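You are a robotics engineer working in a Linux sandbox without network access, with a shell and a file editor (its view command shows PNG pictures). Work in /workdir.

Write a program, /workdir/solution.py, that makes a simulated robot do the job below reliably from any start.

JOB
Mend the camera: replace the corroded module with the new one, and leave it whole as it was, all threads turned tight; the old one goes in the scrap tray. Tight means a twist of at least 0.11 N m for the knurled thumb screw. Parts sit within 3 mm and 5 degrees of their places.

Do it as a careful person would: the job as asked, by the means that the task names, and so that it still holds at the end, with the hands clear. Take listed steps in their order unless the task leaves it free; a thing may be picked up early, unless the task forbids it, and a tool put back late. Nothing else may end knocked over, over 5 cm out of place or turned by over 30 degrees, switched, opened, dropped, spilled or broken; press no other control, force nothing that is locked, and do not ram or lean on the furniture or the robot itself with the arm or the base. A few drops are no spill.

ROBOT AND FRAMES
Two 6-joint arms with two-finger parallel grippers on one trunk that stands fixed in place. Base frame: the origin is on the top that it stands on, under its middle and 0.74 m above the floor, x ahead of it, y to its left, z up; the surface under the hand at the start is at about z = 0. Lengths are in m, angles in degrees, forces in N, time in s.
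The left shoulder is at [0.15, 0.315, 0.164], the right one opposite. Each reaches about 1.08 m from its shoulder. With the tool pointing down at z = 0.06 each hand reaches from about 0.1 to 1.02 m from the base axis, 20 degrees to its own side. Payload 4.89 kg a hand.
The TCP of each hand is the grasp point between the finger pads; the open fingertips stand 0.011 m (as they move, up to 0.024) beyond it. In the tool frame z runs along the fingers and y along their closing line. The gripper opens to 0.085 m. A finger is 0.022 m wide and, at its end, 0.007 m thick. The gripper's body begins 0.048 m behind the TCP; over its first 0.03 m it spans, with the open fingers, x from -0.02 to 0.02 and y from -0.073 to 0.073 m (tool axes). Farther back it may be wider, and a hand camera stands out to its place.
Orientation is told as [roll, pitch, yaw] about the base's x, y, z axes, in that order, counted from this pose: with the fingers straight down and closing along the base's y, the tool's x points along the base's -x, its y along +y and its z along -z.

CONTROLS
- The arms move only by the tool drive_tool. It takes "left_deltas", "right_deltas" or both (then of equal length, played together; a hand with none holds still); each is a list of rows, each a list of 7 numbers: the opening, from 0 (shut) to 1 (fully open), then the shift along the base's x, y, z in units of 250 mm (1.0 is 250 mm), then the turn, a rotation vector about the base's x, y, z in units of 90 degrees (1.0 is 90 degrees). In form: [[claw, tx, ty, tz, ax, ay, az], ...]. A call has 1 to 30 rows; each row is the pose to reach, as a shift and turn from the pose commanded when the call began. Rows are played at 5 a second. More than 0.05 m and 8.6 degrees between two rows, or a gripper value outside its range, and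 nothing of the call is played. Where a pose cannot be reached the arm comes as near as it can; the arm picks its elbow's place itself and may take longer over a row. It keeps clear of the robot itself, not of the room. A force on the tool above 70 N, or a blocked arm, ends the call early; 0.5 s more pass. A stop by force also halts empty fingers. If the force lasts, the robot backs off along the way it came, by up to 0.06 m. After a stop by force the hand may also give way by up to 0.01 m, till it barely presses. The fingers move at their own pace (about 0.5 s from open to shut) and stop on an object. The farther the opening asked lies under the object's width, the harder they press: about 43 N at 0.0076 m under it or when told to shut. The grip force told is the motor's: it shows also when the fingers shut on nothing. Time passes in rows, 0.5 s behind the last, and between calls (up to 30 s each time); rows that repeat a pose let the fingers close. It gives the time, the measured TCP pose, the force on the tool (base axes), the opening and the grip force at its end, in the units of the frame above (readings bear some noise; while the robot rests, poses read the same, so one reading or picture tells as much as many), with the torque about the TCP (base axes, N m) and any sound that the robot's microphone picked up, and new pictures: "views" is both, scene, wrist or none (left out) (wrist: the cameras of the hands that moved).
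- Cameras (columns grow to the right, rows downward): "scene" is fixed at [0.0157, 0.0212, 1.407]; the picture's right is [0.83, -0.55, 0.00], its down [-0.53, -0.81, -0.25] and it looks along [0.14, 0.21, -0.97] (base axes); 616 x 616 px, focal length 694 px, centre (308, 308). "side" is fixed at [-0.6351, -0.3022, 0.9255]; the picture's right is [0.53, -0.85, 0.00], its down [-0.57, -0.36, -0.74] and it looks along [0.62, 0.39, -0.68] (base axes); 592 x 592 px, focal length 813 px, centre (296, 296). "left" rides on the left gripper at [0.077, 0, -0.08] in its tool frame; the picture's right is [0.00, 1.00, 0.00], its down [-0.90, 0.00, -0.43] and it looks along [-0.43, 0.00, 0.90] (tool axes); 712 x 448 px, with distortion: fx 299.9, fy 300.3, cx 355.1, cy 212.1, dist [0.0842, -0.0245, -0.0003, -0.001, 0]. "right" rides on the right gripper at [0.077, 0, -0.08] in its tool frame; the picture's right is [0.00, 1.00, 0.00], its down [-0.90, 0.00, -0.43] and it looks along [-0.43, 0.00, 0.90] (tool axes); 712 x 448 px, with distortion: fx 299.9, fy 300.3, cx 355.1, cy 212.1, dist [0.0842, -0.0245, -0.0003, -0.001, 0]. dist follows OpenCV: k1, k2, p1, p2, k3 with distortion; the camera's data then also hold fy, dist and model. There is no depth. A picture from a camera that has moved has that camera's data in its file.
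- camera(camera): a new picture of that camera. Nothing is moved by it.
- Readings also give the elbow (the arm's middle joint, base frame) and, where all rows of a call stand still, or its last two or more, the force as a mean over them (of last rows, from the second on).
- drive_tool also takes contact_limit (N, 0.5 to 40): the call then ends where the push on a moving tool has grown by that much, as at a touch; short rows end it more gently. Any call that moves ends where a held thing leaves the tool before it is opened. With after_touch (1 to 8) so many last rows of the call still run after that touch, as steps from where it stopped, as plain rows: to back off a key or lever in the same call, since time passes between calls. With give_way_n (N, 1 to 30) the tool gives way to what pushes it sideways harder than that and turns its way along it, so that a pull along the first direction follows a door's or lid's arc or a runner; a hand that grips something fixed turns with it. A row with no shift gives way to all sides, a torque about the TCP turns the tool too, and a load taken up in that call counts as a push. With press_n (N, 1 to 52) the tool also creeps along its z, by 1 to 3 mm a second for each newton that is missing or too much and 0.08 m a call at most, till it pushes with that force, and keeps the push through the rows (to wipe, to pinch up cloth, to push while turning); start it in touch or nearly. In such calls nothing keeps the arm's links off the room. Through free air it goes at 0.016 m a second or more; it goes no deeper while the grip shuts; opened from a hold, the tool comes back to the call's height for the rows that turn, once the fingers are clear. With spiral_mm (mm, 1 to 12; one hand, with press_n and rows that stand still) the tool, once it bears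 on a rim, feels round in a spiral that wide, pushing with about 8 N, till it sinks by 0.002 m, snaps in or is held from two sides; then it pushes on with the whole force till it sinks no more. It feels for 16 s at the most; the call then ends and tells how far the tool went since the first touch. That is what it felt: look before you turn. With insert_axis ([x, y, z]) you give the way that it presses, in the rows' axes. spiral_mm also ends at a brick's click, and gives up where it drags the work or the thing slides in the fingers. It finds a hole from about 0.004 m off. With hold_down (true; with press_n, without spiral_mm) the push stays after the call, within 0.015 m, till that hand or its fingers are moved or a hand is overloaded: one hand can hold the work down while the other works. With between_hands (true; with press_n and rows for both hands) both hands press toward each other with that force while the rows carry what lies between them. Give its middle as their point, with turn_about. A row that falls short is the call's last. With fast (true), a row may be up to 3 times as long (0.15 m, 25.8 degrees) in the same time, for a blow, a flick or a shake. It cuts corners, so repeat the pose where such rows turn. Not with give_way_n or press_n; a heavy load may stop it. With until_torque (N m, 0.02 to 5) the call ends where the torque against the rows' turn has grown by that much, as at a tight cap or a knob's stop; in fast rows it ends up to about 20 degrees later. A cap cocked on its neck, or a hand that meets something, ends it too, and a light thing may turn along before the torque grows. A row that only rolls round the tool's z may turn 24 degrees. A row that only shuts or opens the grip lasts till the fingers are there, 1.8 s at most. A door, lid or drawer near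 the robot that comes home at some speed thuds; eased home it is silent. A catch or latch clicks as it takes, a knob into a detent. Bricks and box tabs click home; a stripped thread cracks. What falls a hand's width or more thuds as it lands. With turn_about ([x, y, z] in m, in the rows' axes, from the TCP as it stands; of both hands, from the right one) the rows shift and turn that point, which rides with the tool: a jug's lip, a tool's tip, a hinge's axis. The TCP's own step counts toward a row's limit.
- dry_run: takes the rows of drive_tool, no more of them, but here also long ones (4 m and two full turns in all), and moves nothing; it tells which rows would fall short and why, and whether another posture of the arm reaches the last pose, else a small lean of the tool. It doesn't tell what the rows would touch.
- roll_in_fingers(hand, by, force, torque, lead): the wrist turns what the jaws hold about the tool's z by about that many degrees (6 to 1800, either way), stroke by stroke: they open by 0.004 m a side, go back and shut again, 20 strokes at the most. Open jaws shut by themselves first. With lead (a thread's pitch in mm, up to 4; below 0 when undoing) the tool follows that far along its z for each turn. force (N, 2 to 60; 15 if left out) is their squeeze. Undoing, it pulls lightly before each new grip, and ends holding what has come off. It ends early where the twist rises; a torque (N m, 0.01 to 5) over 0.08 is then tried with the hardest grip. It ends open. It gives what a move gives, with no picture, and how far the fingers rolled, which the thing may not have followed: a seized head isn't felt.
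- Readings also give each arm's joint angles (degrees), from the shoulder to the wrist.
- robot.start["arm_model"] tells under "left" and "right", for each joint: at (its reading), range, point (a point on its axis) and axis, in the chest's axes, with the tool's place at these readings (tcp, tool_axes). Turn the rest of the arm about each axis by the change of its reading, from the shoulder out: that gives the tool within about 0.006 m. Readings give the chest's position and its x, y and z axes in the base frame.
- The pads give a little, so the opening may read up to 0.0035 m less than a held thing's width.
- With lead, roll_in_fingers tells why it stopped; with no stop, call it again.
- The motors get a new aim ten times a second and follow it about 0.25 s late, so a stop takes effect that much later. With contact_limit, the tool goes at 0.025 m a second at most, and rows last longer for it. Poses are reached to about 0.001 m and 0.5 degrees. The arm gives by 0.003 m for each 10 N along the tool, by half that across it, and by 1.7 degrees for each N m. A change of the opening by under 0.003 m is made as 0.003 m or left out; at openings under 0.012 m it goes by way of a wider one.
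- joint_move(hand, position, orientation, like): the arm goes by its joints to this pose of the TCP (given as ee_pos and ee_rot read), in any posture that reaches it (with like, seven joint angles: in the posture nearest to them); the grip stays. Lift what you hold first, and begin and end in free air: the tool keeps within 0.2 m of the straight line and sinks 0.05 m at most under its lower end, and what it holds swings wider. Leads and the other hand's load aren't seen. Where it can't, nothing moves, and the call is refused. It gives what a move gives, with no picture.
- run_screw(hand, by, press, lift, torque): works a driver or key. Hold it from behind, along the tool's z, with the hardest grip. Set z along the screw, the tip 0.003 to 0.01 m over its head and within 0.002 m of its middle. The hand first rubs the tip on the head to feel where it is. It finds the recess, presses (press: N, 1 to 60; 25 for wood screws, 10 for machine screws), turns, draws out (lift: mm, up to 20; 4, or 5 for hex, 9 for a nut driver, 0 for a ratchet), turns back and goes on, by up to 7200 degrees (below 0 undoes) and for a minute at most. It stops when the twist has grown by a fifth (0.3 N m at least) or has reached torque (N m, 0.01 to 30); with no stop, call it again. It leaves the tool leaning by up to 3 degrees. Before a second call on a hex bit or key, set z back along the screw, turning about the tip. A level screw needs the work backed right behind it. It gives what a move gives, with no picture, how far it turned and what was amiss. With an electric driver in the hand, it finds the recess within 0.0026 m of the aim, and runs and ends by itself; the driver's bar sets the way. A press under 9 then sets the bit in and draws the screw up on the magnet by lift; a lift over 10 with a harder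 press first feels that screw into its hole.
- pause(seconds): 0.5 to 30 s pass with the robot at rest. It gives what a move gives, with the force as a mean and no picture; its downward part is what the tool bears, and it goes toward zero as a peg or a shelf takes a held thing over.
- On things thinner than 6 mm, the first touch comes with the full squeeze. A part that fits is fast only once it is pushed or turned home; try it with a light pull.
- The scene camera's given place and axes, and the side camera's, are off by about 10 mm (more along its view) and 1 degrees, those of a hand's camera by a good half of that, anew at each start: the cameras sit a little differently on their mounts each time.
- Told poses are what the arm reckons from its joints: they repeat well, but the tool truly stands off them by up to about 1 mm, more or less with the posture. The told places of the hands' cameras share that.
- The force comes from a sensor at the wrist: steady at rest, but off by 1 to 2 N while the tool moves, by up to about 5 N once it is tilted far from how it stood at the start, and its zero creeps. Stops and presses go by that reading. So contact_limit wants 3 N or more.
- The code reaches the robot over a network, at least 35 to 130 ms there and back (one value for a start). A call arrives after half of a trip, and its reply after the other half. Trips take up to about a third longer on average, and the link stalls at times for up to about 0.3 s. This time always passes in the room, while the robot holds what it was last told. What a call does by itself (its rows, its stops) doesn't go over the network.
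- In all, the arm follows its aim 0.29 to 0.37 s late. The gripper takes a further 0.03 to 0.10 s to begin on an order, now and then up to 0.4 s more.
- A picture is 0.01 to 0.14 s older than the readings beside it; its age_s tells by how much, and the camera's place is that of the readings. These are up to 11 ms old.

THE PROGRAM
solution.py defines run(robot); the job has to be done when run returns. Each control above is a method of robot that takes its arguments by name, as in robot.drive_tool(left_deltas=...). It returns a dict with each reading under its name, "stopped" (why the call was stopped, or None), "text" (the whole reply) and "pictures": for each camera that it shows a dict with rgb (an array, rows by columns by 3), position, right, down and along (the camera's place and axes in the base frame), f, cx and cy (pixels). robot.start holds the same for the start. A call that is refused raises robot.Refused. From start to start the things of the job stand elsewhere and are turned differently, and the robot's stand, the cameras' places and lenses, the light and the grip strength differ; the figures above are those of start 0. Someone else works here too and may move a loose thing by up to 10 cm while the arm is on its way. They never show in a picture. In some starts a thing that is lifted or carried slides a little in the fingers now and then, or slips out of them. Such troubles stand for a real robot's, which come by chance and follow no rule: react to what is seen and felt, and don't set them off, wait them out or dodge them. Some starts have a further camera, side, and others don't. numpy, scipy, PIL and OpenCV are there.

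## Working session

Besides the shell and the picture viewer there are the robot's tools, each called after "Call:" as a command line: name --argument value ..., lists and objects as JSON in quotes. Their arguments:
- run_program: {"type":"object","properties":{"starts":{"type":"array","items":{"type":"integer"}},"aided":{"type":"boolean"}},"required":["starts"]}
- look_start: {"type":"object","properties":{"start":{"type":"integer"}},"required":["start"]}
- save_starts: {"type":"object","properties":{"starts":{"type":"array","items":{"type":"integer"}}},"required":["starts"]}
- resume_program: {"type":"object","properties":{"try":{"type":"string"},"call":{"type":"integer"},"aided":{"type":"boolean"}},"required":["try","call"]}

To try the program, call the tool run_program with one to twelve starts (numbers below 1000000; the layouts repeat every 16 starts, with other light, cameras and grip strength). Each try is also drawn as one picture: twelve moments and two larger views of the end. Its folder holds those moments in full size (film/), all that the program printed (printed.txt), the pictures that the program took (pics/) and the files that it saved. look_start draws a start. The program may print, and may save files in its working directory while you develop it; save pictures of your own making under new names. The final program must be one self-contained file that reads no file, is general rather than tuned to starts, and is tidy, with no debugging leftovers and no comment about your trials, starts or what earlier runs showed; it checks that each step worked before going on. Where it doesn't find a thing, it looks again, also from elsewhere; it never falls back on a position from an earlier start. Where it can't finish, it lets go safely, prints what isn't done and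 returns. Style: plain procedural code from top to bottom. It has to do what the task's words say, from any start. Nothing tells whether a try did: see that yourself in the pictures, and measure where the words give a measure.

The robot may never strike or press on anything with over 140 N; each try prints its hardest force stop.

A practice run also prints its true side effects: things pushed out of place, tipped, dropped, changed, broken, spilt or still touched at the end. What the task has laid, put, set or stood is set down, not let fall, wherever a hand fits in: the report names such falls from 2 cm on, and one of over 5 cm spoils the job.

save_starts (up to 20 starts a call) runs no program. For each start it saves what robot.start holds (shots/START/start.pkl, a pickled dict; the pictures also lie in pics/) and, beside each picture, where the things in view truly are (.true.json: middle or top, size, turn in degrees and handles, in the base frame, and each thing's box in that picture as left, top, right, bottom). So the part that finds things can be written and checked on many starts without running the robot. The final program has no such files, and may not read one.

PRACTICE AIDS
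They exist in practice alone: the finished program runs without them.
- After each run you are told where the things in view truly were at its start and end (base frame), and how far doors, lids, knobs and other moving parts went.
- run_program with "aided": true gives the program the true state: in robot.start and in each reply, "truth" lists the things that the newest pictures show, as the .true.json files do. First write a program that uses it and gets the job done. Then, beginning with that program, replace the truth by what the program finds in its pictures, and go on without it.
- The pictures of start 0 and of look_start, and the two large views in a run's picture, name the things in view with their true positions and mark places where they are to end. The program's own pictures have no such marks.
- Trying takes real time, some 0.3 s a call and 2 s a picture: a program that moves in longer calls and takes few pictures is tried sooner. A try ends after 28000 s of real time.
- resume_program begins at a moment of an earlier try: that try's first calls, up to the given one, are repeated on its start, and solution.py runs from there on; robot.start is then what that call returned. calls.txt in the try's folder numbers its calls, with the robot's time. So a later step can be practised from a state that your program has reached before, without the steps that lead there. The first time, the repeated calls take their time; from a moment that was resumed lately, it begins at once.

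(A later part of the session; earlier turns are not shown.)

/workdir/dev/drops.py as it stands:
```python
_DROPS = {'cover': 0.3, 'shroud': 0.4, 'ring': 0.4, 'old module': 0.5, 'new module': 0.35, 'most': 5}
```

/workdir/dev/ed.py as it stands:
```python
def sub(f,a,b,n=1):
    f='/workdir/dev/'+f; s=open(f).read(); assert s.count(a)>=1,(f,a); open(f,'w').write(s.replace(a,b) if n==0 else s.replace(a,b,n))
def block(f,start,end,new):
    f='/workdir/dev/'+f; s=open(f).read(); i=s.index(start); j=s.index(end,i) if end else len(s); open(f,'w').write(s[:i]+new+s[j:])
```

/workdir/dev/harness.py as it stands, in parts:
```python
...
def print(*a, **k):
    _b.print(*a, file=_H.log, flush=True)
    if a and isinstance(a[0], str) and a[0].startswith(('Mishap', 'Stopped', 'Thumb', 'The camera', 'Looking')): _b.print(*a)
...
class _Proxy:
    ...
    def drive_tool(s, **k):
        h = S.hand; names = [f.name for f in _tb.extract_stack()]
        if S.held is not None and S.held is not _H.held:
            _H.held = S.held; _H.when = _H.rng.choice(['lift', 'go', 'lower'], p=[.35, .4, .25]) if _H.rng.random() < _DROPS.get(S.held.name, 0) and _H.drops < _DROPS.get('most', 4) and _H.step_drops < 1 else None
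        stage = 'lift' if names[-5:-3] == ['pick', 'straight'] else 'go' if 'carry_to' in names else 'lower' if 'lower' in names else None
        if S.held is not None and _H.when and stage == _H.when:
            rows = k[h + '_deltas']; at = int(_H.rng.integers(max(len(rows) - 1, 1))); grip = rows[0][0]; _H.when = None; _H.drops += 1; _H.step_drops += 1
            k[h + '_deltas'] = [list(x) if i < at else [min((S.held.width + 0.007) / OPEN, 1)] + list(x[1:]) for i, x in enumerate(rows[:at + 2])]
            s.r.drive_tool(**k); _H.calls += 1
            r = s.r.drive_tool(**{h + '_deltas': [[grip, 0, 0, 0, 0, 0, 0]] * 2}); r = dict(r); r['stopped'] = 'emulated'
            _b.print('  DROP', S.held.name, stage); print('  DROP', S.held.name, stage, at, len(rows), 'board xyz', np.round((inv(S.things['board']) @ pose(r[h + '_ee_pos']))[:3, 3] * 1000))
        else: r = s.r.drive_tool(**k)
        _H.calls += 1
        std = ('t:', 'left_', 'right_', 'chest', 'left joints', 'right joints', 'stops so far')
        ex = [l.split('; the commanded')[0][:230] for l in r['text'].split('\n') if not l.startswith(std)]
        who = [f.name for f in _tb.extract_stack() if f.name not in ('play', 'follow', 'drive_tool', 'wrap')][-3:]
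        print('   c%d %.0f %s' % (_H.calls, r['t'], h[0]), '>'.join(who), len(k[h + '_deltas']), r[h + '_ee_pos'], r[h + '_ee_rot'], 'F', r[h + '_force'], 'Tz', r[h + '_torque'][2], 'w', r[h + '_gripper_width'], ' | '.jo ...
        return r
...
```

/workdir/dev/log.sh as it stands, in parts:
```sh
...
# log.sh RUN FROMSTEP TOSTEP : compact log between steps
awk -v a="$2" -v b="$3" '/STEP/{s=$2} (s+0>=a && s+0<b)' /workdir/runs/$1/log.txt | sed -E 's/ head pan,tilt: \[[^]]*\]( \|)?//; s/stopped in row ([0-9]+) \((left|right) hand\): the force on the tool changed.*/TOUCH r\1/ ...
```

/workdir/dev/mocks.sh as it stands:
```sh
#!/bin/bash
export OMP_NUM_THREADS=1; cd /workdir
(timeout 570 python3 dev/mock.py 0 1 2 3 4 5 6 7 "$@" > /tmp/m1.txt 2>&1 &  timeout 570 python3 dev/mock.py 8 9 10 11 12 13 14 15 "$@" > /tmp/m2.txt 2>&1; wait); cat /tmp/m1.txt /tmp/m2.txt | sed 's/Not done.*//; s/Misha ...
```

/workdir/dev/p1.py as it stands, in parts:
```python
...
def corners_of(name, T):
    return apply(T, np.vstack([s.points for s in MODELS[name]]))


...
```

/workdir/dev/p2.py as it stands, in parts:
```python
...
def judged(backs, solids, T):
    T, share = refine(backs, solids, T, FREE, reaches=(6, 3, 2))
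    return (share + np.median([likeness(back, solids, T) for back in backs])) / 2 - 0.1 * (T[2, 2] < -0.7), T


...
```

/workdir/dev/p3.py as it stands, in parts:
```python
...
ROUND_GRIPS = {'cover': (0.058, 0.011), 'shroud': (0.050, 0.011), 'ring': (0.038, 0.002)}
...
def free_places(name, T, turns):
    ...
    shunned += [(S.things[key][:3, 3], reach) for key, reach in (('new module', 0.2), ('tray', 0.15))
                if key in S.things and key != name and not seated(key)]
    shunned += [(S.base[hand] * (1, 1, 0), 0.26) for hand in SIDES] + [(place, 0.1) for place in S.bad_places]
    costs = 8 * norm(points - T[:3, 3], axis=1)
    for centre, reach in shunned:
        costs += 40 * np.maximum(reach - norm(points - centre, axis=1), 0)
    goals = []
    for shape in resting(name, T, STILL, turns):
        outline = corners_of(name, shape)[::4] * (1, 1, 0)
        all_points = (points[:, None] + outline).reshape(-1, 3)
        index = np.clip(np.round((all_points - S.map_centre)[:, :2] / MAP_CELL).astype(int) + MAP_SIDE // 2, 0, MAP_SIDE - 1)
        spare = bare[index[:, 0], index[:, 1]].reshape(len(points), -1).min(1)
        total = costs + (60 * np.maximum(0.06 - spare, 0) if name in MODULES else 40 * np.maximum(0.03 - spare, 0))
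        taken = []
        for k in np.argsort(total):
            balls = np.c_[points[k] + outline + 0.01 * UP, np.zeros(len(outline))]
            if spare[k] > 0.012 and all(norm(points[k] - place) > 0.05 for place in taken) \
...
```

```bash
cd /workdir; timeout 200 python3 -u dev/mock.py 1 save=1 -v | grep "ring" | head -10 | tail -7 | cut -c1-160;  python3 - <<'E'
import cv2,numpy as np
cv2.imwrite('/tmp/o.png',np.hstack([cv2.imread('/tmp/mock%03d.png'%k)[:400,156:556] for k in (30,31,32)]))
E
```

```text
    FIT ring 0.52 err [ 0.164 -0.082 -0.   ] [ 0.    -0.     0.036] pic 15
Done: take off the ring
    FIT ring 0.99 err [ 0.119  0.316 -0.   ] [ 0.    -0.     0.036] pic 31
    FIT ring 0.52 err [ 0.17  -0.065 -0.   ] [ 0.    -0.     0.036] pic 32
    LOCATE ring 0.77 err [ 0.022 -0.05  10.265] [-170.384   57.525   -0.298] true [0.008 0.155 0.   ]
Mishap: there is no room to move the ring
    FIT ring 0.89 err [-0.217 -0.05   9.8  ] [-172.448   51.592    0.   ] pic 36
```

View /tmp/o.png

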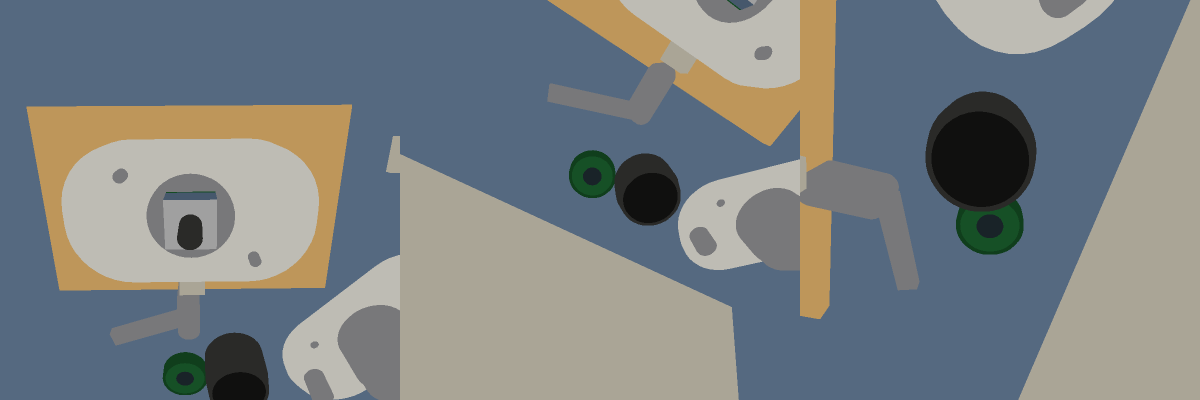

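```bash
cd /workdir; python3 - <<'E'
exec(open('dev/ed.py').read())
sub('p3.py',"corners_of(name, shape)[::4] * (1, 1, 0)","corners_of(name, shape)[::5 if name in ROUND_GRIPS else 3] * (1, 1, 0)")
sub('p2.py',"0.1 * (T[2, 2] < -0.7)","0.3 * (T[2, 2] < -0.7)")
E
W=200 dev/mocks.sh; dev/mk.sh harness.py drops.py
```

```text
0 OK t=655 calls=336 looks=39 cpu=18 old:l45 new:l65 new:l7 
1 OK t=640 calls=335 looks=43 cpu=22 new:r90 new:r45 new:r7 
2 OK t=739 calls=374 looks=46 cpu=24 new:l50 new:l14 
3 OK t=665 calls=336 looks=43 cpu=23 new:r90e new:r45 new:r7 
4 OK t=639 calls=321 looks=39 cpu=19 new:r60 new:r7 
5 OK t=644 calls=330 looks=39 cpu=20 new:r40 new:r7 
6 OK t=657 calls=337 looks=39 cpu=20 new:r45 new:r7 
7 OK t=651 calls=334 looks=43 cpu=26 new:r75 new:r45 new:r7 
8 OK t=645 calls=331 looks=39 cpu=18 new:r45 new:r7 
9 OK t=658 calls=337 looks=45 cpu=24 new:r55 new:r7 
10 OK t=672 calls=344 looks=43 cpu=26 new:r90e new:r60 new:r7 
11 OK t=664 calls=341 looks=43 cpu=24 new:l90 new:l40 new:l7 
12 OK t=636 calls=322 looks=39 cpu=21 new:l60 new:l7 
13 OK t=671 calls=335 looks=43 cpu=25 new:l55 new:l7 
14 OK t=645 calls=329 looks=39 cpu=21 new:r60 new:r7 
15 OK t=869 calls=448 looks=54 cpu=51 new:l75 new:l75 new:r60 new:r7 
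1721 ../solution.py
```

Call:
run_program --starts '[16,19,20,22,23,24,26,27,28,29,31,17]' --aided true

```text
start 16: the program ran to its end; ended at 1055 s after 516 calls; force stops 0; side effects: none; picture: runs/020_start16/film.png
truly, at the start (base frame, m): infrared lamp ring middle [0.154, 0.199, 0.053], turned -135.0 degrees; lens shroud middle [0.154, 0.199, 0.046], turned -135.0 degrees; dome cover middle [0.154, 0.199, 0.062], turned -135.0 degrees; new module middle [0.107, 0.282, 0.015], turned -72.0 degrees; knurled thumb screw middle [0.198, 0.243, 0.043], turned -135.0 degrees; knurled thumb screw middle [0.11, 0.156, 0.043], turned -135.0 degrees; corroded module middle [0.154, 0.199, 0.045], turned -135.0 degrees; scrap top [0.06, -0.107, 0.004], turned -136.0 degrees; leaflet middle [0.41, -0.006, 0.133], turned -128.0 degrees
truly, at the end (base frame, m): infrared lamp ring middle [0.154, 0.2, 0.053], turned -136.0 degrees; lens shroud middle [0.154, 0.199, 0.046], turned -138.0 degrees; dome cover middle [0.154, 0.199, 0.062], turned -135.0 degrees; new module middle [0.154, 0.2, 0.045], turned 44.0 degrees; knurled thumb screw middle [0.156, 0.246, 0.05], turned -143.0 degrees; knurled thumb screw middle [0.11, 0.156, 0.043], turned -42.0 degrees; corroded module middle [0.06, -0.105, 0.025], turned 105.0 degrees; scrap top [0.06, -0.107, 0.004], turned -136.0 degrees; leaflet middle [0.41, -0.006, 0.133], turned -128.0 degrees; scrap tray middle [0.06, -0.107, 0.013], turned -136.0 degrees
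  DROP cover go
Mishap: the cover slipped out of the fingers
  DROP new module lift
Mishap: the new module slipped out of the fingers
Mishap: the new module does not go into its seat
  DROP shroud lift
Mishap: the shroud slipped out of the fingers
Thumb screw tightened to 0.18 N m.
Mishap: the fingers missed a thumb screw
Mishap: the fingers missed a thumb screw
Mishap: the fingers missed a thumb screw
Mishap: the fingers missed a thumb screw
Mishap: the fingers missed a thumb screw
Mishap: the fingers missed a thumb screw
Stopped: the fingers missed a thumb screw. Not done: tighten a thumb screw.

start 19: the program ran to its end; ended at 1010 s after 450 calls; force stops 0; side effects: none; picture: runs/020_start19/film.png
truly, at the start (base frame, m): infrared lamp ring middle [0.225, -0.27, 0.053], turned -45.0 degrees; lens shroud middle [0.225, -0.27, 0.046], turned -45.0 degrees; dome cover middle [0.225, -0.27, 0.062], turned -45.0 degrees; new module middle [0.185, -0.408, 0.015], turned -97.0 degrees; knurled thumb screw middle [0.181, -0.226, 0.043], turned -45.0 degrees; knurled thumb screw middle [0.269, -0.314, 0.043], turned -45.0 degrees; corroded module middle [0.225, -0.27, 0.045], turned -45.0 degrees; scrap top [0.518, -0.373, 0.004], turned -78.0 degrees; leaflet middle [0.327, -0.007, 0.133], turned -49.0 degrees; scrap tray middle [0.518, -0.373, 0.013], turned -78.0 degrees
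truly, at the end (base frame, m): infrared lamp ring middle [0.225, -0.27, 0.053], turned -44.0 degrees; lens shroud middle [0.225, -0.27, 0.046], turned -31.0 degrees; dome cover middle [0.225, -0.27, 0.062], turned -44.0 degrees; new module middle [0.225, -0.27, 0.045], turned -45.0 degrees; knurled thumb screw middle [0.181, -0.226, 0.043], turned 26.0 degrees; knurled thumb screw middle [0.269, -0.314, 0.043], turned 19.0 degrees; corroded module middle [0.518, -0.372, 0.019], turned -14.0 degrees; scrap top [0.518, -0.373, 0.004], turned -78.0 degrees; leaflet middle [0.327, -0.007, 0.133], turned -49.0 degrees; scrap tray middle [0.518, -0.373, 0.013], turned -78.0 degrees
  DROP cover lift
Mishap: the cover slipped out of the fingers
Mishap: the cover is stuck
  DROP old module go
Mishap: the old module slipped out of the fingers
  DROP shroud go
Mishap: the shroud slipped out of the fingers
Thumb screw tightened to 0.21 N m.
Thumb screw tightened to 0.26 N m.
The camera is mended.

start 20: the program ran to its end; ended at 285 s after 127 calls; force stops 0; side effects: none; picture: runs/020_start20/film.png
truly, at the start (base frame, m): infrared lamp ring middle [0.225, -0.27, 0.053], turned -45.0 degrees; lens shroud middle [0.225, -0.27, 0.046], turned -45.0 degrees; dome cover middle [0.225, -0.27, 0.062], turned -45.0 degrees; new module middle [0.356, -0.221, 0.015], turned 115.0 degrees; knurled thumb screw middle [0.181, -0.226, 0.043], turned -45.0 degrees; knurled thumb screw middle [0.269, -0.314, 0.043], turned -45.0 degrees; corroded module middle [0.225, -0.27, 0.045], turned -45.0 degrees; scrap top [0.462, -0.394, 0.004], turned -26.0 degrees; leaflet middle [0.469, -0.037, 0.133], turned -50.0 degrees; scrap tray middle [0.462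, -0.394, 0.013], turned -26.0 degrees
truly, at the end (base frame, m): infrared lamp ring middle [0.225, -0.27, 0.053], turned -45.0 degrees; lens shroud middle [0.225, -0.27, 0.046], turned -45.0 degrees; dome cover middle [0.225, -0.27, 0.062], turned -45.0 degrees; new module middle [0.356, -0.221, 0.015], turned 115.0 degrees; knurled thumb screw middle [0.181, -0.226, 0.043], turned -45.0 degrees; knurled thumb screw middle [0.269, -0.314, 0.043], turned -45.0 degrees; corroded module middle [0.225, -0.27, 0.045], turned -45.0 degrees; scrap top [0.462, -0.394, 0.004], turned -26.0 degrees; scrap tray middle [0.462, -0.394, 0.013], turned -26.0 degrees; leaflet middle [0.469, -0.037, 0.133], turned -50.0 degrees
Mishap: the left arm was held up on its way
Mishap: the left arm was held up on its way
Mishap: the left arm was held up on its way
Mishap: the left arm was held up on its way
Mishap: the left arm was held up on its way
Mishap: the left arm was held up on its way
Stopped: the left arm was held up on its way. Not done: find the camera; find the new module; find the tray; undo a thumb screw; undo a thumb screw; take off the cover; take off the shroud; take off the ring; scrap the old module; fit the new module; fit the ring; fit the shroud; fit the cover; tighten a thumb screw; tighten a thumb screw.

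start 22: the program ran to its end; ended at 2033 s after 924 calls; force stops 0; side effects: none; picture: runs/020_start22/film.png
truly, at the start (base frame, m): infrared lamp ring middle [0.26, -0.305, 0.053], turned -45.0 degrees; lens shroud middle [0.26, -0.305, 0.046], turned -45.0 degrees; dome cover middle [0.26, -0.305, 0.062], turned -45.0 degrees; new module middle [0.248, -0.494, 0.015], turned -58.0 degrees; knurled thumb screw middle [0.216, -0.262, 0.043], turned -45.0 degrees; knurled thumb screw middle [0.304, -0.349, 0.043], turned -45.0 degrees; corroded module middle [0.26, -0.305, 0.045], turned -45.0 degrees; scrap top [0.571, -0.441, 0.004], turned -77.0 degrees; leaflet middle [0.35, 0.017, 0.133], turned -45.0 degrees
truly, at the end (base frame, m): infrared lamp ring middle [0.304, -0.173, 0.005], turned 45.0 degrees; lens shroud middle [0.443, -0.314, 0.018], turned -75.0 degrees; dome cover middle [0.204, -0.113, 0.028], turned 0.0 degrees; new module middle [0.248, -0.494, 0.015], turned -58.0 degrees; knurled thumb screw middle [0.142, -0.112, 0.015], turned 69.0 degrees; knurled thumb screw middle [0.266, -0.113, 0.015], turned 75.0 degrees; corroded module middle [0.703, -0.434, 0.021], turned -74.0 degrees; scrap top [0.571, -0.441, 0.004], turned -77.0 degrees; leaflet middle [0.35, 0.017, 0.133], turned -45.0 degrees
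  DROP cover lift
Mishap: the cover slipped out of the fingers
Mishap: the cover is stuck
  DROP shroud go
Mishap: the shroud slipped out of the fingers
  DROP old module lift
Mishap: the old module slipped out of the fingers
Mishap: the tray is not where it was
Mishap: the tray was not found
Mishap: the tray was not found
Mishap: the tray was not found
Mishap: the tray was not found
Stopped: the tray was not found. Not done: scrap the old module; fit the new module; fit the ring; fit the shroud; fit the cover; tighten a thumb screw; tighten a thumb screw.

start 23: the program ran to its end; ended at 1171 s after 556 calls; force stops 0; side effects: none; picture: runs/020_start23/film.png
truly, at the start (base frame, m): infrared lamp ring middle [0.225, -0.27, 0.053], turned -45.0 degrees; lens shroud middle [0.225, -0.27, 0.046], turned -45.0 degrees; dome cover middle [0.225, -0.27, 0.062], turned -45.0 degrees; new module middle [0.175, -0.393, 0.015], turned -48.0 degrees; knurled thumb screw middle [0.181, -0.226, 0.043], turned -45.0 degrees; knurled thumb screw middle [0.269, -0.314, 0.043], turned -45.0 degrees; corroded module middle [0.225, -0.27, 0.045], turned -45.0 degrees; scrap top [0.449, -0.314, 0.004], turned -51.0 degrees; leaflet middle [0.518, -0.085, 0.133], turned -48.0 degrees; scrap tray middle [0.449, -0.314, 0.013], turned -51.0 degrees
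truly, at the end (base frame, m): infrared lamp ring middle [0.225, -0.27, 0.053], turned -66.0 degrees; lens shroud middle [0.225, -0.27, 0.046], turned -41.0 degrees; dome cover middle [0.225, -0.27, 0.062], turned -45.0 degrees; new module middle [0.225, -0.27, 0.045], turned 135.0 degrees; knurled thumb screw middle [0.181, -0.226, 0.043], turned 79.0 degrees; knurled thumb screw middle [0.269, -0.314, 0.043], turned 114.0 degrees; corroded module middle [0.486, -0.32, 0.019], turned 146.0 degrees; scrap top [0.45, -0.314, 0.004], turned -51.0 degrees; scrap tray middle [0.45, -0.314, 0.013], turned -51.0 degrees; leaflet middle [0.518, -0.085, 0.133], turned -48.0 degrees
  DROP shroud lower
Mishap: the shroud slipped out of the fingers
  DROP ring lift
Mishap: the ring slipped out of the fingers
  DROP old module lower
Mishap: the old module slipped out of the fingers
  DROP new module lift
Mishap: the new module slipped out of the fingers
  DROP ring lift
Mishap: the ring slipped out of the fingers
Thumb screw tightened to 0.20 N m.
Thumb screw tightened to 0.25 N m.
The camera is mended.

start 24: the program ran to its end; ended at 1104 s after 511 calls; force stops 0; side effects: none; picture: runs/020_start24/film.png
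truly, at the start (base frame, m): infrared lamp ring middle [0.19, -0.235, 0.053], turned -45.0 degrees; lens shroud middle [0.19, -0.235, 0.046], turned -45.0 degrees; dome cover middle [0.19, -0.235, 0.062], turned -45.0 degrees; new module middle [0.162, -0.467, 0.015], turned 56.0 degrees; knurled thumb screw middle [0.146, -0.191, 0.043], turned -45.0 degrees; knurled thumb screw middle [0.233, -0.279, 0.043], turned -45.0 degrees; corroded module middle [0.19, -0.235, 0.045], turned -45.0 degrees; scrap top [0.464, -0.325, 0.004], turned -44.0 degrees; leaflet middle [0.449, 0.014, 0.133], turned -61.0 degrees; scrap tray middle [0.464, -0.325, 0.013], turned -44.0 degrees
truly, at the end (base frame, m): infrared lamp ring middle [0.19, -0.235, 0.053], turned -45.0 degrees; lens shroud middle [0.407, -0.157, 0.025], turned -107.0 degrees; dome cover middle [0.216, -0.061, 0.028], turned -45.0 degrees; new module middle [0.162, -0.467, 0.015], turned 56.0 degrees; knurled thumb screw middle [0.172, -0.017, 0.015], turned 98.0 degrees; knurled thumb screw middle [0.259, -0.105, 0.015], turned 98.0 degrees; corroded module middle [0.19, -0.235, 0.045], turned -45.0 degrees; scrap top [0.464, -0.325, 0.004], turned -44.0 degrees; leaflet middle [0.45, 0.015, 0.133], turned -61.0 degrees
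  DROP shroud go
Mishap: the shroud slipped out of the fingers
Mishap: the fingers missed the shroud
Mishap: there is no clear way for the right arm
Mishap: the fingers missed the shroud
Mishap: the fingers missed the shroud
Mishap: there is no clear way for the right arm
Stopped: there is no clear way for the right arm. Not done: take off the shroud; take off the ring; scrap the old module; fit the new module; fit the ring; fit the shroud; fit the cover; tighten a thumb screw; tighten a thumb screw.

start 26: the program ran to its end; ended at 617 s after 273 calls; force stops 0; side effects: none; picture: runs/020_start26/film.png
truly, at the start (base frame, m): infrared lamp ring middle [0.225, -0.27, 0.053], turned -45.0 degrees; lens shroud middle [0.225, -0.27, 0.046], turned -45.0 degrees; dome cover middle [0.225, -0.27, 0.062], turned -45.0 degrees; new module middle [0.233, -0.421, 0.015], turned 122.0 degrees; knurled thumb screw middle [0.181, -0.226, 0.043], turned -45.0 degrees; knurled thumb screw middle [0.269, -0.314, 0.043], turned -45.0 degrees; corroded module middle [0.225, -0.27, 0.045], turned -45.0 degrees; scrap top [0.445, -0.367, 0.004], turned -24.0 degrees; leaflet middle [0.315, 0.007, 0.133], turned -54.0 degrees; scrap tray middle [0.445, -0.367, 0.013], turned -24.0 degrees
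truly, at the end (base frame, m): infrared lamp ring middle [0.134, -0.069, 0.005], turned 0.0 degrees; lens shroud middle [0.194, -0.089, 0.018], turned -41.0 degrees; dome cover middle [0.414, -0.53, 0.028], turned -135.0 degrees; new module middle [0.174, -0.437, 0.02], turned 5.0 degrees; knurled thumb screw middle [0.457, -0.486, 0.015], turned 40.0 degrees; knurled thumb screw middle [0.37, -0.574, 0.015], turned 10.0 degrees; corroded module middle [0.444, -0.368, 0.025], turned -104.0 degrees; scrap top [0.445, -0.367, 0.004], turned -24.0 degrees; scrap tray middle [0.445, -0.367, 0.013], turned -24.0 degrees; leaflet middle [0.315, 0.007, 0.133], turned -54.0 degrees
Mishap: the left arm was held up on its way
  DROP shroud go
Mishap: the shroud slipped out of the fingers
  DROP old module lift
Mishap: the old module slipped out of the fingers
  DROP new module go
Mishap: the new module slipped out of the fingers
Mishap: the fingers came down on something at the new module
Mishap: the fingers came down on something at the new module
Mishap: there is no room to move the new module
Mishap: there is no room to move the new module
Mishap: there is no room to move the new module
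Stopped: there is no room to move the new module. Not done: fit the new module; fit the ring; fit the shroud; fit the cover; tighten a thumb screw; tighten a thumb screw.

start 27: the program ran to its end; ended at 1187 s after 579 calls; force stops 0; side effects: none; picture: runs/020_start27/film.png
truly, at the start (base frame, m): infrared lamp ring middle [0.225, 0.27, 0.053], turned -135.0 degrees; lens shroud middle [0.225, 0.27, 0.046], turned -135.0 degrees; dome cover middle [0.225, 0.27, 0.062], turned -135.0 degrees; new module middle [0.102, 0.094, 0.015], turned 134.0 degrees; knurled thumb screw middle [0.269, 0.314, 0.043], turned -135.0 degrees; knurled thumb screw middle [0.181, 0.226, 0.043], turned -135.0 degrees; corroded module middle [0.225, 0.27, 0.045], turned -135.0 degrees; scrap top [0.182, -0.032, 0.004], turned -156.0 degrees; leaflet middle [0.524, 0.203, 0.133], turned -118.0 degrees; scrap tray middle [0.182, -0.032, 0.013], turned -156.0 degrees
truly, at the end (base frame, m): infrared lamp ring middle [0.224, 0.272, 0.053], turned -124.0 degrees; lens shroud middle [0.225, 0.27, 0.046], turned -159.0 degrees; dome cover middle [0.225, 0.27, 0.062], turned -135.0 degrees; new module middle [0.224, 0.271, 0.045], turned 44.0 degrees; knurled thumb screw middle [0.269, 0.314, 0.043], turned -33.0 degrees; knurled thumb screw middle [0.181, 0.226, 0.043], turned 28.0 degrees; corroded module middle [0.183, -0.03, 0.025], turned 103.0 degrees; scrap top [0.182, -0.032, 0.004], turned -156.0 degrees; leaflet middle [0.524, 0.203, 0.133], turned -118.0 degrees; scrap tray middle [0.182, -0.032, 0.013], turned -156.0 degrees
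  DROP ring lift
Mishap: the ring slipped out of the fingers
  DROP old module lift
Mishap: the old module slipped out of the fingers
Mishap: the new module slipped out of the fingers
  DROP new module go
Mishap: the new module slipped out of the fingers
  DROP shroud go
Mishap: the shroud slipped out of the fingers
Thumb screw tightened to 0.18 N m.
Thumb screw tightened to 0.17 N m.
The camera is mended.

start 28: the program ran to its end; ended at 1659 s after 1084 calls; force stops 0; side effects: none; picture: runs/020_start28/film.png
truly, at the start (base frame, m): infrared lamp ring middle [0.225, 0.27, 0.053], turned -135.0 degrees; lens shroud middle [0.225, 0.27, 0.046], turned -135.0 degrees; dome cover middle [0.225, 0.27, 0.062], turned -135.0 degrees; new module middle [0.224, 0.431, 0.015], turned 75.0 degrees; knurled thumb screw middle [0.269, 0.314, 0.043], turned -135.0 degrees; knurled thumb screw middle [0.181, 0.226, 0.043], turned -135.0 degrees; corroded module middle [0.225, 0.27, 0.045], turned -135.0 degrees; scrap top [0.142, 0.04, 0.004], turned -36.0 degrees; leaflet middle [0.536, 0.087, 0.133], turned -129.0 degrees
truly, at the end (base frame, m): infrared lamp ring middle [0.225, 0.27, 0.053], turned 45.0 degrees; lens shroud middle [0.355, 0.18, 0.018], turned 0.0 degrees; dome cover middle [0.416, 0.279, 0.028], turned -89.0 degrees; new module middle [0.225, 0.27, 0.045], turned -136.0 degrees; knurled thumb screw middle [0.418, 0.343, 0.014], turned 52.0 degrees; knurled thumb screw middle [0.42, 0.219, 0.014], turned 55.0 degrees; corroded module middle [0.142, 0.04, 0.025], turned -135.0 degrees; scrap top [0.142, 0.04, 0.004], turned -36.0 degrees; leaflet middle [0.536, 0.087, 0.133], turned -129.0 degrees; scrap tray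 middle [0.142, 0.04, 0.013], turned -36.0 degrees
  DROP shroud lift
Mishap: the shroud slipped out of the fingers
  DROP ring lower
Mishap: the ring slipped out of the fingers
  DROP new module lower
Mishap: the new module slipped out of the fingers
Mishap: the new module does not go into its seat
Mishap: the shroud does not go into its seat
Mishap: the shroud does not go into its seat
  DROP shroud go
Mishap: the shroud slipped out of the fingers
Mishap: the shroud does not go into its seat
Mishap: the shroud does not go into its seat
Mishap: the shroud does not go into its seat
Stopped: the shroud does not go into its seat. Not done: fit the shroud; fit the cover; tighten a thumb screw; tighten a thumb screw.

start 29: the program ran to its end; ended at 1101 s after 533 calls; force stops 0; side effects: none; picture: runs/020_start29/film.png
truly, at the start (base frame, m): infrared lamp ring middle [0.225, 0.27, 0.053], turned -135.0 degrees; lens shroud middle [0.225, 0.27, 0.046], turned -135.0 degrees; dome cover middle [0.225, 0.27, 0.062], turned -135.0 degrees; new module middle [0.026, 0.268, 0.015], turned -101.0 degrees; knurled thumb screw middle [0.269, 0.314, 0.043], turned -135.0 degrees; knurled thumb screw middle [0.181, 0.226, 0.043], turned -135.0 degrees; corroded module middle [0.225, 0.27, 0.045], turned -135.0 degrees; scrap top [0.128, 0.077, 0.004], turned -142.0 degrees; leaflet middle [0.439, 0.094, 0.133], turned -127.0 degrees
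truly, at the end (base frame, m): infrared lamp ring middle [0.226, 0.27, 0.053], turned 121.0 degrees; lens shroud middle [0.225, 0.27, 0.046], turned -135.0 degrees; dome cover middle [0.225, 0.27, 0.062], turned -135.0 degrees; new module middle [0.225, 0.27, 0.045], turned 45.0 degrees; knurled thumb screw middle [0.269, 0.314, 0.047], turned 36.0 degrees; knurled thumb screw middle [0.253, 0.163, 0.015], turned -27.0 degrees; corroded module middle [0.127, 0.077, 0.025], turned -164.0 degrees; scrap top [0.129, 0.077, 0.004], turned -142.0 degrees; scrap tray middle [0.129, 0.077, 0.013], turned -142.0 degrees; leaflet middle [0.439, 0.094, 0.133], turned -127.0 degrees
  DROP cover go
Mishap: the cover slipped out of the fingers
  DROP ring lower
Mishap: the ring slipped out of the fingers
  DROP old module lift
Mishap: the old module slipped out of the fingers
Mishap: the new module does not go into its seat
Mishap: the fingers missed a thumb screw
Mishap: the fingers missed a thumb screw
Mishap: the fingers missed a thumb screw
Mishap: the fingers missed a thumb screw
Mishap: the fingers missed a thumb screw
Mishap: the fingers missed a thumb screw
Stopped: the fingers missed a thumb screw. Not done: tighten a thumb screw; tighten a thumb screw.

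start 31: the program ran to its end; ended at 592 s after 265 calls; force stops 0; side effects: none; picture: runs/020_start31/film.png
truly, at the start (base frame, m): infrared lamp ring middle [0.032, -0.15, 0.053], turned 90.0 degrees; lens shroud middle [0.032, -0.15, 0.046], turned 90.0 degrees; dome cover middle [0.032, -0.15, 0.062], turned 90.0 degrees; new module middle [-0.063, 0.101, 0.015], turned 125.0 degrees; knurled thumb screw middle [0.032, -0.212, 0.043], turned 90.0 degrees; knurled thumb screw middle [0.032, -0.088, 0.043], turned 90.0 degrees; scrap top [0.206, -0.02, 0.004], turned 63.0 degrees
truly, at the end (base frame, m): infrared lamp ring middle [0.202, 0.144, 0.005], turned 90.0 degrees; lens shroud middle [-0.078, -0.196, 0.018], turned 45.0 degrees; dome cover middle [0.222, -0.176, 0.028], turned -180.0 degrees; new module middle [-0.063, 0.101, 0.015], turned 125.0 degrees; knurled thumb screw middle [0.16, -0.176, 0.015], turned 39.0 degrees; corroded module middle [0.207, -0.02, 0.025], turned 60.0 degrees; scrap top [0.206, -0.02, 0.004], turned 63.0 degrees
Mishap: there is no clear way for the right arm
Mishap: there is no clear way for the right arm
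  DROP cover lift
Mishap: the cover slipped out of the fingers
  DROP ring go
Mishap: the ring slipped out of the fingers
Mishap: the right arm was held up on its way
Mishap: there is no clear way for the right arm
Mishap: there is no clear way for the right arm
Mishap: there is no clear way for the right arm
Mishap: there is no clear way for the right arm
Mishap: there is no clear way for the right arm
Stopped: there is no clear way for the right arm. Not done: fit the new module; fit the ring; fit the shroud; fit the cover; tighten a thumb screw; tighten a thumb screw.

start 17: the program ran to its end; ended at 689 s after 326 calls; force stops 0; side effects: none; picture: runs/020_start17/film.png
truly, at the start (base frame, m): infrared lamp ring middle [0.225, -0.27, 0.053], turned -45.0 degrees; lens shroud middle [0.225, -0.27, 0.046], turned -45.0 degrees; dome cover middle [0.225, -0.27, 0.062], turned -45.0 degrees; new module middle [0.35, -0.369, 0.015], turned 146.0 degrees; knurled thumb screw middle [0.181, -0.226, 0.043], turned -45.0 degrees; knurled thumb screw middle [0.269, -0.314, 0.043], turned -45.0 degrees; corroded module middle [0.225, -0.27, 0.045], turned -45.0 degrees; scrap top [0.53, -0.409, 0.004], turned -83.0 degrees; leaflet middle [0.457, -0.058, 0.133], turned -44.0 degrees; scrap tray middle [0.53, -0.409, 0.013], turned -83.0 degrees
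truly, at the end (base frame, m): infrared lamp ring middle [0.363, -0.174, 0.005], turned 44.0 degrees; lens shroud middle [0.124, 0.166, 0.018], turned -63.0 degrees; dome cover middle [0.184, -0.074, 0.028], turned 0.0 degrees; new module middle [0.225, -0.27, 0.045], turned 135.0 degrees; knurled thumb screw middle [0.122, -0.074, 0.015], turned 178.0 degrees; knurled thumb screw middle [0.246, -0.074, 0.015], turned 143.0 degrees; corroded module middle [0.531, -0.407, 0.025], turned -15.0 degrees; scrap top [0.53, -0.409, 0.004], turned -83.0 degrees; leaflet middle [0.457, -0.058, 0.133], turned -44.0 degrees; scrap tray middle [0.53, -0.409, 0.013], turned -83.0 degrees
  DROP shroud lower
Mishap: something is in the way under the shroud
Mishap: something is in the way under the shroud
Mishap: something is in the way under the shroud
Mishap: something is in the way under the shroud
  DROP new module lift
Mishap: the new module slipped out of the fingers
  DROP ring lift
Mishap: the ring slipped out of the fingers
Mishap: there is no room to move the ring
Mishap: there is no room to move the ring
Mishap: there is no room to move the ring
Mishap: there is no room to move the ring
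Mishap: there is no room to move the ring
Stopped: there is no room to move the ring. Not done: fit the ring; fit the shroud; fit the cover; tighten a thumb screw; tighten a thumb screw.
```

```bash
cd /workdir; head -8 runs/020_start20/log.txt | cut -c1-420; echo; grep -B3 "held up" runs/020_start26/log.txt | cut -c1-420; grep -B2 "held up" runs/020_start31/log.txt | cut -c1-420
```

```text
   c1 2 l find_bench>shift_by>straight 4 [0.5605, -0.0222, 0.4399] [-0.1, -0.1, 0.0] F [0.2, -0.4, -0.1] Tz -0.01 w 0.0852 
   c2 3 r find_bench>shift_by>straight 4 [0.469, -0.6364, 0.4402] [-0.1, 0.0, -0.1] F [-0.1, -0.1, -0.4] Tz -0.02 w 0.0852 
   c3 10 r survey_board>look_at>go 21 [0.1712, -0.2081, 0.3598] [0.1, 0.1, -45.0] F [0.4, 0.2, 0.1] Tz 0.01 w 0.0852 
  c4 pic v001 right ['survey_board', 'look_at']
   c5 16 r survey_board>look_at>go 24 [0.2565, -0.2886, 0.3601] [0.3, -0.1, 68.0] F [-0.6, 0.6, 0.1] Tz 0.0 w 0.0852 
   c6 18 r survey_board>look_at>go 3 [0.2601, -0.2948, 0.3598] [0.3, -0.1, 74.9] F [-0.3, 0.4, -0.1] Tz 0.0 w 0.0852 
  c7 pic v002 right ['survey_board', 'look_at']
   c8 24 r survey_board>look_at>go 28 [0.1789, -0.2126, 0.3597] [-0.3, 0.0, -173.0] F [0.3, 0.1, 0.0] Tz 0.0 w 0.0852 

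  CAL 7 share 0.97 [ 224.8 -268.5    0. ] z([0. 0. 1.]) y-45.0 [array([ 2.13,  0.72, -2.8 ]), array([ 0.6 , -0.24,  0.58])] err [-0.2  1.5 -0.5] truth [0.225, -0.27, 0.062] yaw -45.0 tilt 0 0.3s
   c19 45 l find_bench>take_over>go 2 [0.5356, -0.0107, 0.4458] [0.0, -0.1, 0.0] F [0.3, 0.5, -0.5] Tz 0.01 w 0.0852 
   c20 47 l find_bench>take_over>go 11 [0.4484, 0.0772, 0.4763] [-0.1, 0.2, -17.7] F [0.6, 0.2, 0.0] Tz -0.01 w 0.0852 the left forearm leant on something, up to 68 N | hardest press of base, trunk or arm so far: 67 N | stopped in row 6 (left hand): the arm was blocked (forearm on something outside)
Mishap: the left arm was held up on its way
   c252 572 r bring>take_over>go 28 [-0.1152, -0.823, 0.56] [-4.3, -0.1, -99.5] F [-0.6, -0.4, -0.2] Tz -0.01 w 0.0853 head pan, tilt: [-18.4, 70.1]
   c253 575 r bring>take_over>go 11 [-0.2931, -0.7148, 0.5814] [0.2, -0.2, -137.8] F [-1.3, -0.5, 0.4] Tz -0.03 w 0.0853 the right wrist leant on something, up to 57 N | head pan, tilt: [-18.4, 70.1] | hardest press of base, trunk or arm so far: 39 N | stopped in row 11 (right hand): the arm was blocked (hand on something outside)
Mishap: the right arm was held up on its way
```

```bash
cd /workdir; for s in 16 19 22 23 24 26 27 28 29 31 17; do echo "== $s"; grep -E "DROP|LOCATE" runs/020_start$s/log.txt | sed -E 's/ z\(\[[^]]*\]\) y[-0-9.]+//; s/sure ([0-9.]+) \[[^]]*\]/\1/; s/truth \[[^]]*\] yaw [-0-9.]+/true/; s/ +/ /g; s/board xyz//; s/\. / /g; s/\.\]/]/g' | head -14 | cut -c1-130; done
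```

```text
== 16
 DROP cover go 0 8  [-39 38 117]
 LOCATE cover 0.92 tilt 0 board [-0 -1 35] err [-0.3 1.6 0.1] true tilt 0 4.4s
 LOCATE cover 0.89 tilt 0 board [-0 -1 35] err [-0.5 1.5 0.3] true tilt 0 4.7s
 DROP new module lift 3 5  [ 163 -137 119]
 LOCATE new module 0.79 tilt 1 board [ 161 -139 21] err [ 0.3 1.1 -0.2] true tilt 0 1.8s
 LOCATE new module 0.79 tilt 1 board [-1 -1 45] err [0.1 1.9 0.4] true tilt 1 2.0s
 DROP shroud lift 1 5  [-50 130 97]
 LOCATE shroud 0.84 tilt 0 board [-50 130 1] err [-0.2 0.9 0.9] true tilt 0 1.9s
== 19
 DROP cover lift 0 3  [ 0 -0 113]
 LOCATE cover 0.95 tilt 1 board [ 0 -1 34] err [-0.6 -0.5 -0.2] true tilt 0 4.7s
 DROP old module go 5 12  [176 103 146]
 LOCATE old module 0.75 tilt 90 board [117 73 15] err [-1.3 0.1 0.3] true tilt 90 1.9s
 LOCATE old module 0.77 tilt 90 board [117 73 16] err [-1.1 -0.1 0.6] true tilt 90 1.9s
 DROP shroud go 1 9  [-88 70 126]
 LOCATE shroud 0.92 tilt 0 board [-159 92 0] err [-1.1 -0.4 0.3] true tilt 0 1.9s
 LOCATE shroud 0.89 tilt 0 board [-158 93 0] err [-0.7 -0.6 0.4] true tilt 0 1.9s
== 22
 DROP cover lift 0 3  [ 0 -0 112]
 LOCATE cover 0.95 tilt 0 board [-0 1 34] err [ 0.6 1.4 -0.3] true tilt 0 4.3s
 DROP shroud go 3 10  [-25 72 123]
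 LOCATE shroud 0.44 tilt 4 board [-0 -2 14] err [-188.7 4.3 14.1] true tilt 0 2.6s
 LOCATE shroud 0.41 tilt 3 board [-2 -0 14] err [-188.4 5.5 14.3] true tilt 0 2.3s
 LOCATE shroud 0.89 tilt 0 board [136 131 1] err [0.3 0.8 0.8] true tilt 0 2.2s
 DROP old module lift 1 3  [ 0 0 119]
 LOCATE old module 0.84 tilt 10 board [-5 0 51] err [ 0.1 0.4 -0.1] true tilt 12 1.9s
 LOCATE tray 0.45 tilt 1 board [315 126 2] err [0.4 1.6 1.5] truth None yaw -77.0 tilt None 2.3s
 LOCATE tray 0.48 tilt 2 board [316 126 2] err [0.9 0.8 1.5] truth None yaw -77.0 tilt None 2.3s
 LOCATE tray 0.47 tilt 1 board [315 126 1] err [0.6 0.9 0.5] truth None yaw -77.0 tilt None 2.4s
 LOCATE tray 0.48 tilt 2 board [316 125 2] err [0.4 0.1 1.5] truth None yaw -77.0 tilt None 2.3s
 LOCATE tray 0.47 tilt 2 board [316 126 1] err [1.1 0.7 0.5] truth None yaw -77.0 tilt None 2.1s
 LOCATE tray 0.48 tilt 2 board [315 126 2] err [0.7 0.9 1.5] truth None yaw -77.0 tilt None 2.1s
== 23
 DROP shroud lower 5 14  [ 11 167 80]
 LOCATE shroud 0.81 tilt 0 board [ 2 161 0] err [-1.2 -0.9 0.5] true tilt 0 2.3s
 DROP ring lift 0 3  [ -0 -0 108]
 LOCATE ring 0.85 tilt 1 board [-1 -1 49] err [-0.8 -0.1 1.1] true tilt 0 1.9s
 DROP old module lower 4 13  [190 126 89]
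 LOCATE old module 0.60 tilt 87 board [218 148 20] err [-1.8 0.7 0.9] true tilt 90 2.0s
 DROP new module lift 1 5  [ 74 -114 97]
 LOCATE new module 0.76 tilt 89 board [ 46 -117 14] err [-1.5 -1.5 -0.6] true tilt 90 2.0s
 DROP ring lift 2 5  [-217 52 107]
 LOCATE ring 0.48 tilt 179 board [-221 62 10] err [-0.6 -0.3 0.4] true tilt 0 1.8s
 LOCATE ring 0.54 tilt 179 board [-221 62 11] err [-0.8 0.1 0.6] true tilt 0 1.7s
 LOCATE ring 0.50 tilt 180 board [-221 62 10] err [-0.8 -0.2 0.4] true tilt 0 1.8s
 LOCATE ring 0.53 tilt 179 board [-221 62 10] err [-0.7 -0.1 0.2] true tilt 0 1.8s
 LOCATE ring 0.49 tilt 173 board [-222 61 11] err [-1.6 -0.3 1.3] true tilt 0 1.9s
== 24
 DROP shroud go 5 11  [ 22 131 130]
 LOCATE none
 LOCATE none
 LOCATE none
 LOCATE none
 LOCATE none
 LOCATE none
 LOCATE shroud 0.60 tilt 64 board [ 95 219 20] err [-0.7 -1.6 2.8] true tilt 90 2.2s
 LOCATE none
 LOCATE none
 LOCATE none
 LOCATE none
 LOCATE none
 LOCATE none
== 26
 DROP shroud go 3 7  [-126 99 120]
 LOCATE shroud 0.68 tilt 9 board [-64 97 4] err [1.1 0.9 3.5] true tilt 180 1.9s
 LOCATE shroud 0.66 tilt 11 board [-62 94 5] err [ 1.7 -0 4.3] true tilt 180 2.3s
 DROP old module lift 1 3  [ -0 -1 118]
 LOCATE old module 0.78 tilt 13 board [-7 1 50] err [-0.4 1.7 0.4] true tilt 16 1.9s
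 DROP new module go 3 17  [156 -95 116]
 LOCATE new module 0.64 tilt 28 board [ 82 -152 20] err [ 1.1 1.6 -0 ] true tilt 27 1.7s
 LOCATE new module 0.71 tilt 25 board [ 82 -151 20] err [ 1.2 2.1 -0.1] true tilt 27 1.9s
 LOCATE new module 0.72 tilt 26 board [ 82 -152 20] err [ 1.2 1.7 -0.1] true tilt 27 2.1s
 LOCATE new module 0.74 tilt 26 board [ 82 -152 20] err [ 1.1 1.5 -0.5] true tilt 27 2.1s
== 27
 DROP ring lift 1 3  [ 0 0 107]
 LOCATE ring 0.89 tilt 1 board [-1 0 49] err [ 0.6 -0.3 1.4] true tilt 0 2.0s
 DROP old module lift 0 3  [ 0 -0 119]
 LOCATE old module 0.85 tilt 42 board [-15 -0 50] err [ 0.4 -0.5 0.8] true tilt 42 1.9s
 LOCATE new module 0.83 tilt 90 board [335 -79 15] err [-0.4 0.9 0.3] true tilt 90 2.1s
 LOCATE new module 0.81 tilt 92 board [334 -79 15] err [-0.2 1.4 0.3] true tilt 90 1.9s
 DROP new module go 14 16  [ 338 -149 117]
 LOCATE new module 0.86 tilt 0 board [ 338 -115 21] err [0.1 0.4 0.3] true tilt 0 1.9s
 DROP shroud go 2 16  [-56 85 123]
 LOCATE shroud 0.89 tilt 89 board [-63 118 27] err [0.3 0.1 1.8] true tilt 90 1.8s
== 28
 DROP shroud lift 1 4  [ 0 -0 114]
 LOCATE shroud 0.79 tilt 1 board [-1 0 29] err [0.7 0.9 1.1] true tilt 0 2.5s
 DROP ring lower 12 14  [ 43 169 44]
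 LOCATE ring 0.46 tilt 174 board [ 41 168 11] err [-0.1 1.8 1.3] true tilt 0 2.2s
 LOCATE ring 0.53 tilt 179 board [ 42 169 11] err [0.4 1.2 0.8] true tilt 0 2.2s
 LOCATE ring 0.54 tilt 179 board [ 42 169 11] err [0.4 1.2 1.1] true tilt 0 1.7s
 LOCATE ring 0.51 tilt 179 board [ 42 169 11] err [0.3 1.2 0.7] true tilt 0 2.2s
 LOCATE ring 0.57 tilt 179 board [ 41 168 11] err [0.3 1.5 0.8] true tilt 0 1.9s
 LOCATE ring 0.89 tilt 90 board [ 34 167 21] err [0.6 1.6 1.5] true tilt 90 1.9s
 DROP new module lower 10 14  [-257 -139 71]
 LOCATE new module 0.80 tilt 3 board [-240 -144 21] err [0 1.2 0.2] true tilt 0 1.8s
 DROP shroud go 0 7  [-23 91 128]
 LOCATE shroud 0.69 tilt 19 board [-87 115 11] err [-1.5 1 4.5] true tilt 161 2.3s
 LOCATE shroud 0.69 tilt 17 board [-86 115 11] err [-0.7 0.7 4 ] true tilt 161 2.0s
== 29
 LOCATE new module 0.77 tilt 92 board [ 143 -139 15] err [-0.6 -0.6 -0.4] true tilt 90 2.5s
 DROP cover go 6 9  [-223 69 113]
 LOCATE cover 0.98 tilt 5 board [-152 61 7] err [-0.6 0.5 -0.2] true tilt 5 3.7s
 LOCATE cover 0.92 tilt 5 board [-152 61 8] err [-0.4 0.6 0.1] true tilt 5 4.1s
 DROP ring lower 9 14  [-238 -115 53]
 LOCATE ring 0.56 tilt 179 board [-230 -119 11] err [-1 0.7 0.8] true tilt 0 2.2s
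 LOCATE ring 0.90 tilt 90 board [-247 -99 20] err [-1 1.1 0.7] true tilt 90 1.5s
 LOCATE ring 0.52 tilt 179 board [-232 -106 10] err [-1.5 0.1 0.4] true tilt 0 2.1s
 DROP old module lift 0 3  [ -0 0 119]
 LOCATE old module 0.82 tilt 35 board [12 -1 50] err [-0.4 0.6 0.7] true tilt 33 1.9s
 LOCATE new module 0.87 tilt 1 board [ 0 -1 45] err [-0.4 0.7 0.4] true tilt 0 1.9s
== 31
 DROP cover lift 0 3  [ -0 -0 113]
 LOCATE cover 0.96 tilt 0 board [-1 -0 34] err [ 0.9 -0.4 -0.2] true tilt 0 3.9s
 DROP ring go 6 13  [ 202 -112 138]
 LOCATE ring 0.49 tilt 178 board [149 -75 10] err [ 0.6 -0.5 0.5] true tilt 0 1.8s
 LOCATE ring 0.46 tilt 179 board [149 -75 11] err [ 0.6 -0.4 0.7] true tilt 0 1.9s
 LOCATE ring 0.91 tilt 1 board [149 -75 0] err [ 0.6 -0.4 0.4] true tilt 0 1.8s
== 17
 DROP shroud lower 12 14  [-54 138 51]
 LOCATE shroud 0.74 tilt 0 board [-343 338 1] err [-0.2 0.7 0.9] true tilt 0 2.1s
 DROP new module lift 2 5  [140 130 111]
 LOCATE new module 0.74 tilt 93 board [204 118 15] err [-0.5 1.7 -0 ] true tilt 90 2.3s
 LOCATE new module 0.77 tilt 92 board [204 118 15] err [-0.7 1.4 0.2] true tilt 90 1.7s
 DROP ring lift 0 5  [ 30 167 73]
 LOCATE ring 0.54 tilt 180 board [ 29 166 11] err [-0.6 0.8 0.6] true tilt 0 1.9s
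 LOCATE ring 0.51 tilt 180 board [ 29 166 10] err [-0.6 0.6 0.4] true tilt 0 2.0s
 LOCATE ring 0.50 tilt 179 board [ 29 166 11] err [-0.9 0.7 0.6] true tilt 0 2.0s
 LOCATE ring 0.57 tilt 179 board [ 29 166 10] err [-0.8 0.7 0.3] true tilt 0 2.0s
```

```bash
cd /workdir; grep -m3 -B2 "held up" runs/020_start20/log.txt | cut -c1-330; grep -c leant runs/020_*/log.txt | tr '\n' ' '; python3 - <<'E'
import cv2,numpy as np,glob
f=sorted(glob.glob('/workdir/runs/020_start20/film/*')); print([x.split('/')[-1] for x in f])
E
```

```text
  CAL 7 share 0.96 [ 225.2 -269.2    0. ] z([0. 0. 1.]) y-44.9 [array([ -2.98,   5.71, -11.69]), array([ 0.54, -0.38, -0.58])] err [ 0.2  0.8 -0.5] truth [0.225, -0.27, 0.062] yaw -45.0 tilt 0 0.4s
   c19 47 l find_bench>take_over>go 3 [0.5565, -0.0166, 0.4754] [-0.1, 0.0, 0.0] F [0.1, -0.2, -0.2] Tz 0.0 w 0.0852 the left forearm leant on something, up to 72 N | stopped in row 3 (left hand): the arm was blocked (forearm on something outside)
Mishap: the left arm was held up on its way
--
  CAL 7 share 0.97 [ 225.3 -269.2    0. ] z([0. 0. 1.]) y-45.0 [array([ -2.74,   5.26, -11.78]), array([ 0.48, -0.42, -0.54])] err [ 0.3  0.8 -0.5] truth [0.225, -0.27, 0.062] yaw -45.0 tilt 0 0.3s
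   c40 94 l find_bench>take_over>go 2 [0.5569, -0.0189, 0.4747] [0.0, 0.3, 0.1] F [0.0, -0.1, -0.6] Tz 0.01 w 0.0852 the left forearm leant on something, up to 93 N | hardest press of base, trunk or arm so far: 75 N | stopped in row 2 (left hand): the arm was blocked (forearm on something outside)
Mishap: the left arm was held up on its way
--
  CAL 7 share 0.95 [ 225.  -269.2    0. ] z([0. 0. 1.]) y-45.0 [array([ -2.72,   5.32, -11.78]), array([ 0.47, -0.42, -0.52])] err [ 0.   0.8 -0.5] truth [0.225, -0.27, 0.062] yaw -45.0 tilt 0 0.3s
   c61 141 l find_bench>take_over>go 3 [0.5559, -0.0207, 0.4743] [0.2, 0.7, 0.1] F [0.0, -0.1, -0.4] Tz 0.0 w 0.0852 the left forearm leant on something, up to 57 N | hardest press of base, trunk or arm so far: 75 N | stopped in row 2 (left hand): the arm was blocked (forearm on something outside)
Mishap: the left arm was held up on its way
runs/020_start16/log.txt:0 runs/020_start17/log.txt:0 runs/020_start19/log.txt:0 runs/020_start20/log.txt:39 runs/020_start22/log.txt:0 runs/020_start23/log.txt:0 runs/020_start24/log.txt:0 runs/020_start26/log.txt:1 runs/020_start27/log.txt:0 runs/020_start28/log.txt:0 runs/020_start29/log.txt:0 runs/020_start31/log.txt:13 ['00_0s.png', '01_24s.png', '02_45s.png', '03_58s.png', '04_77s.png', '05_98s.png', '06_118s.png', '07_147s.png', '08_176s.png', '09_200s.png', '10_242s.png', '11_285s.png']
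```

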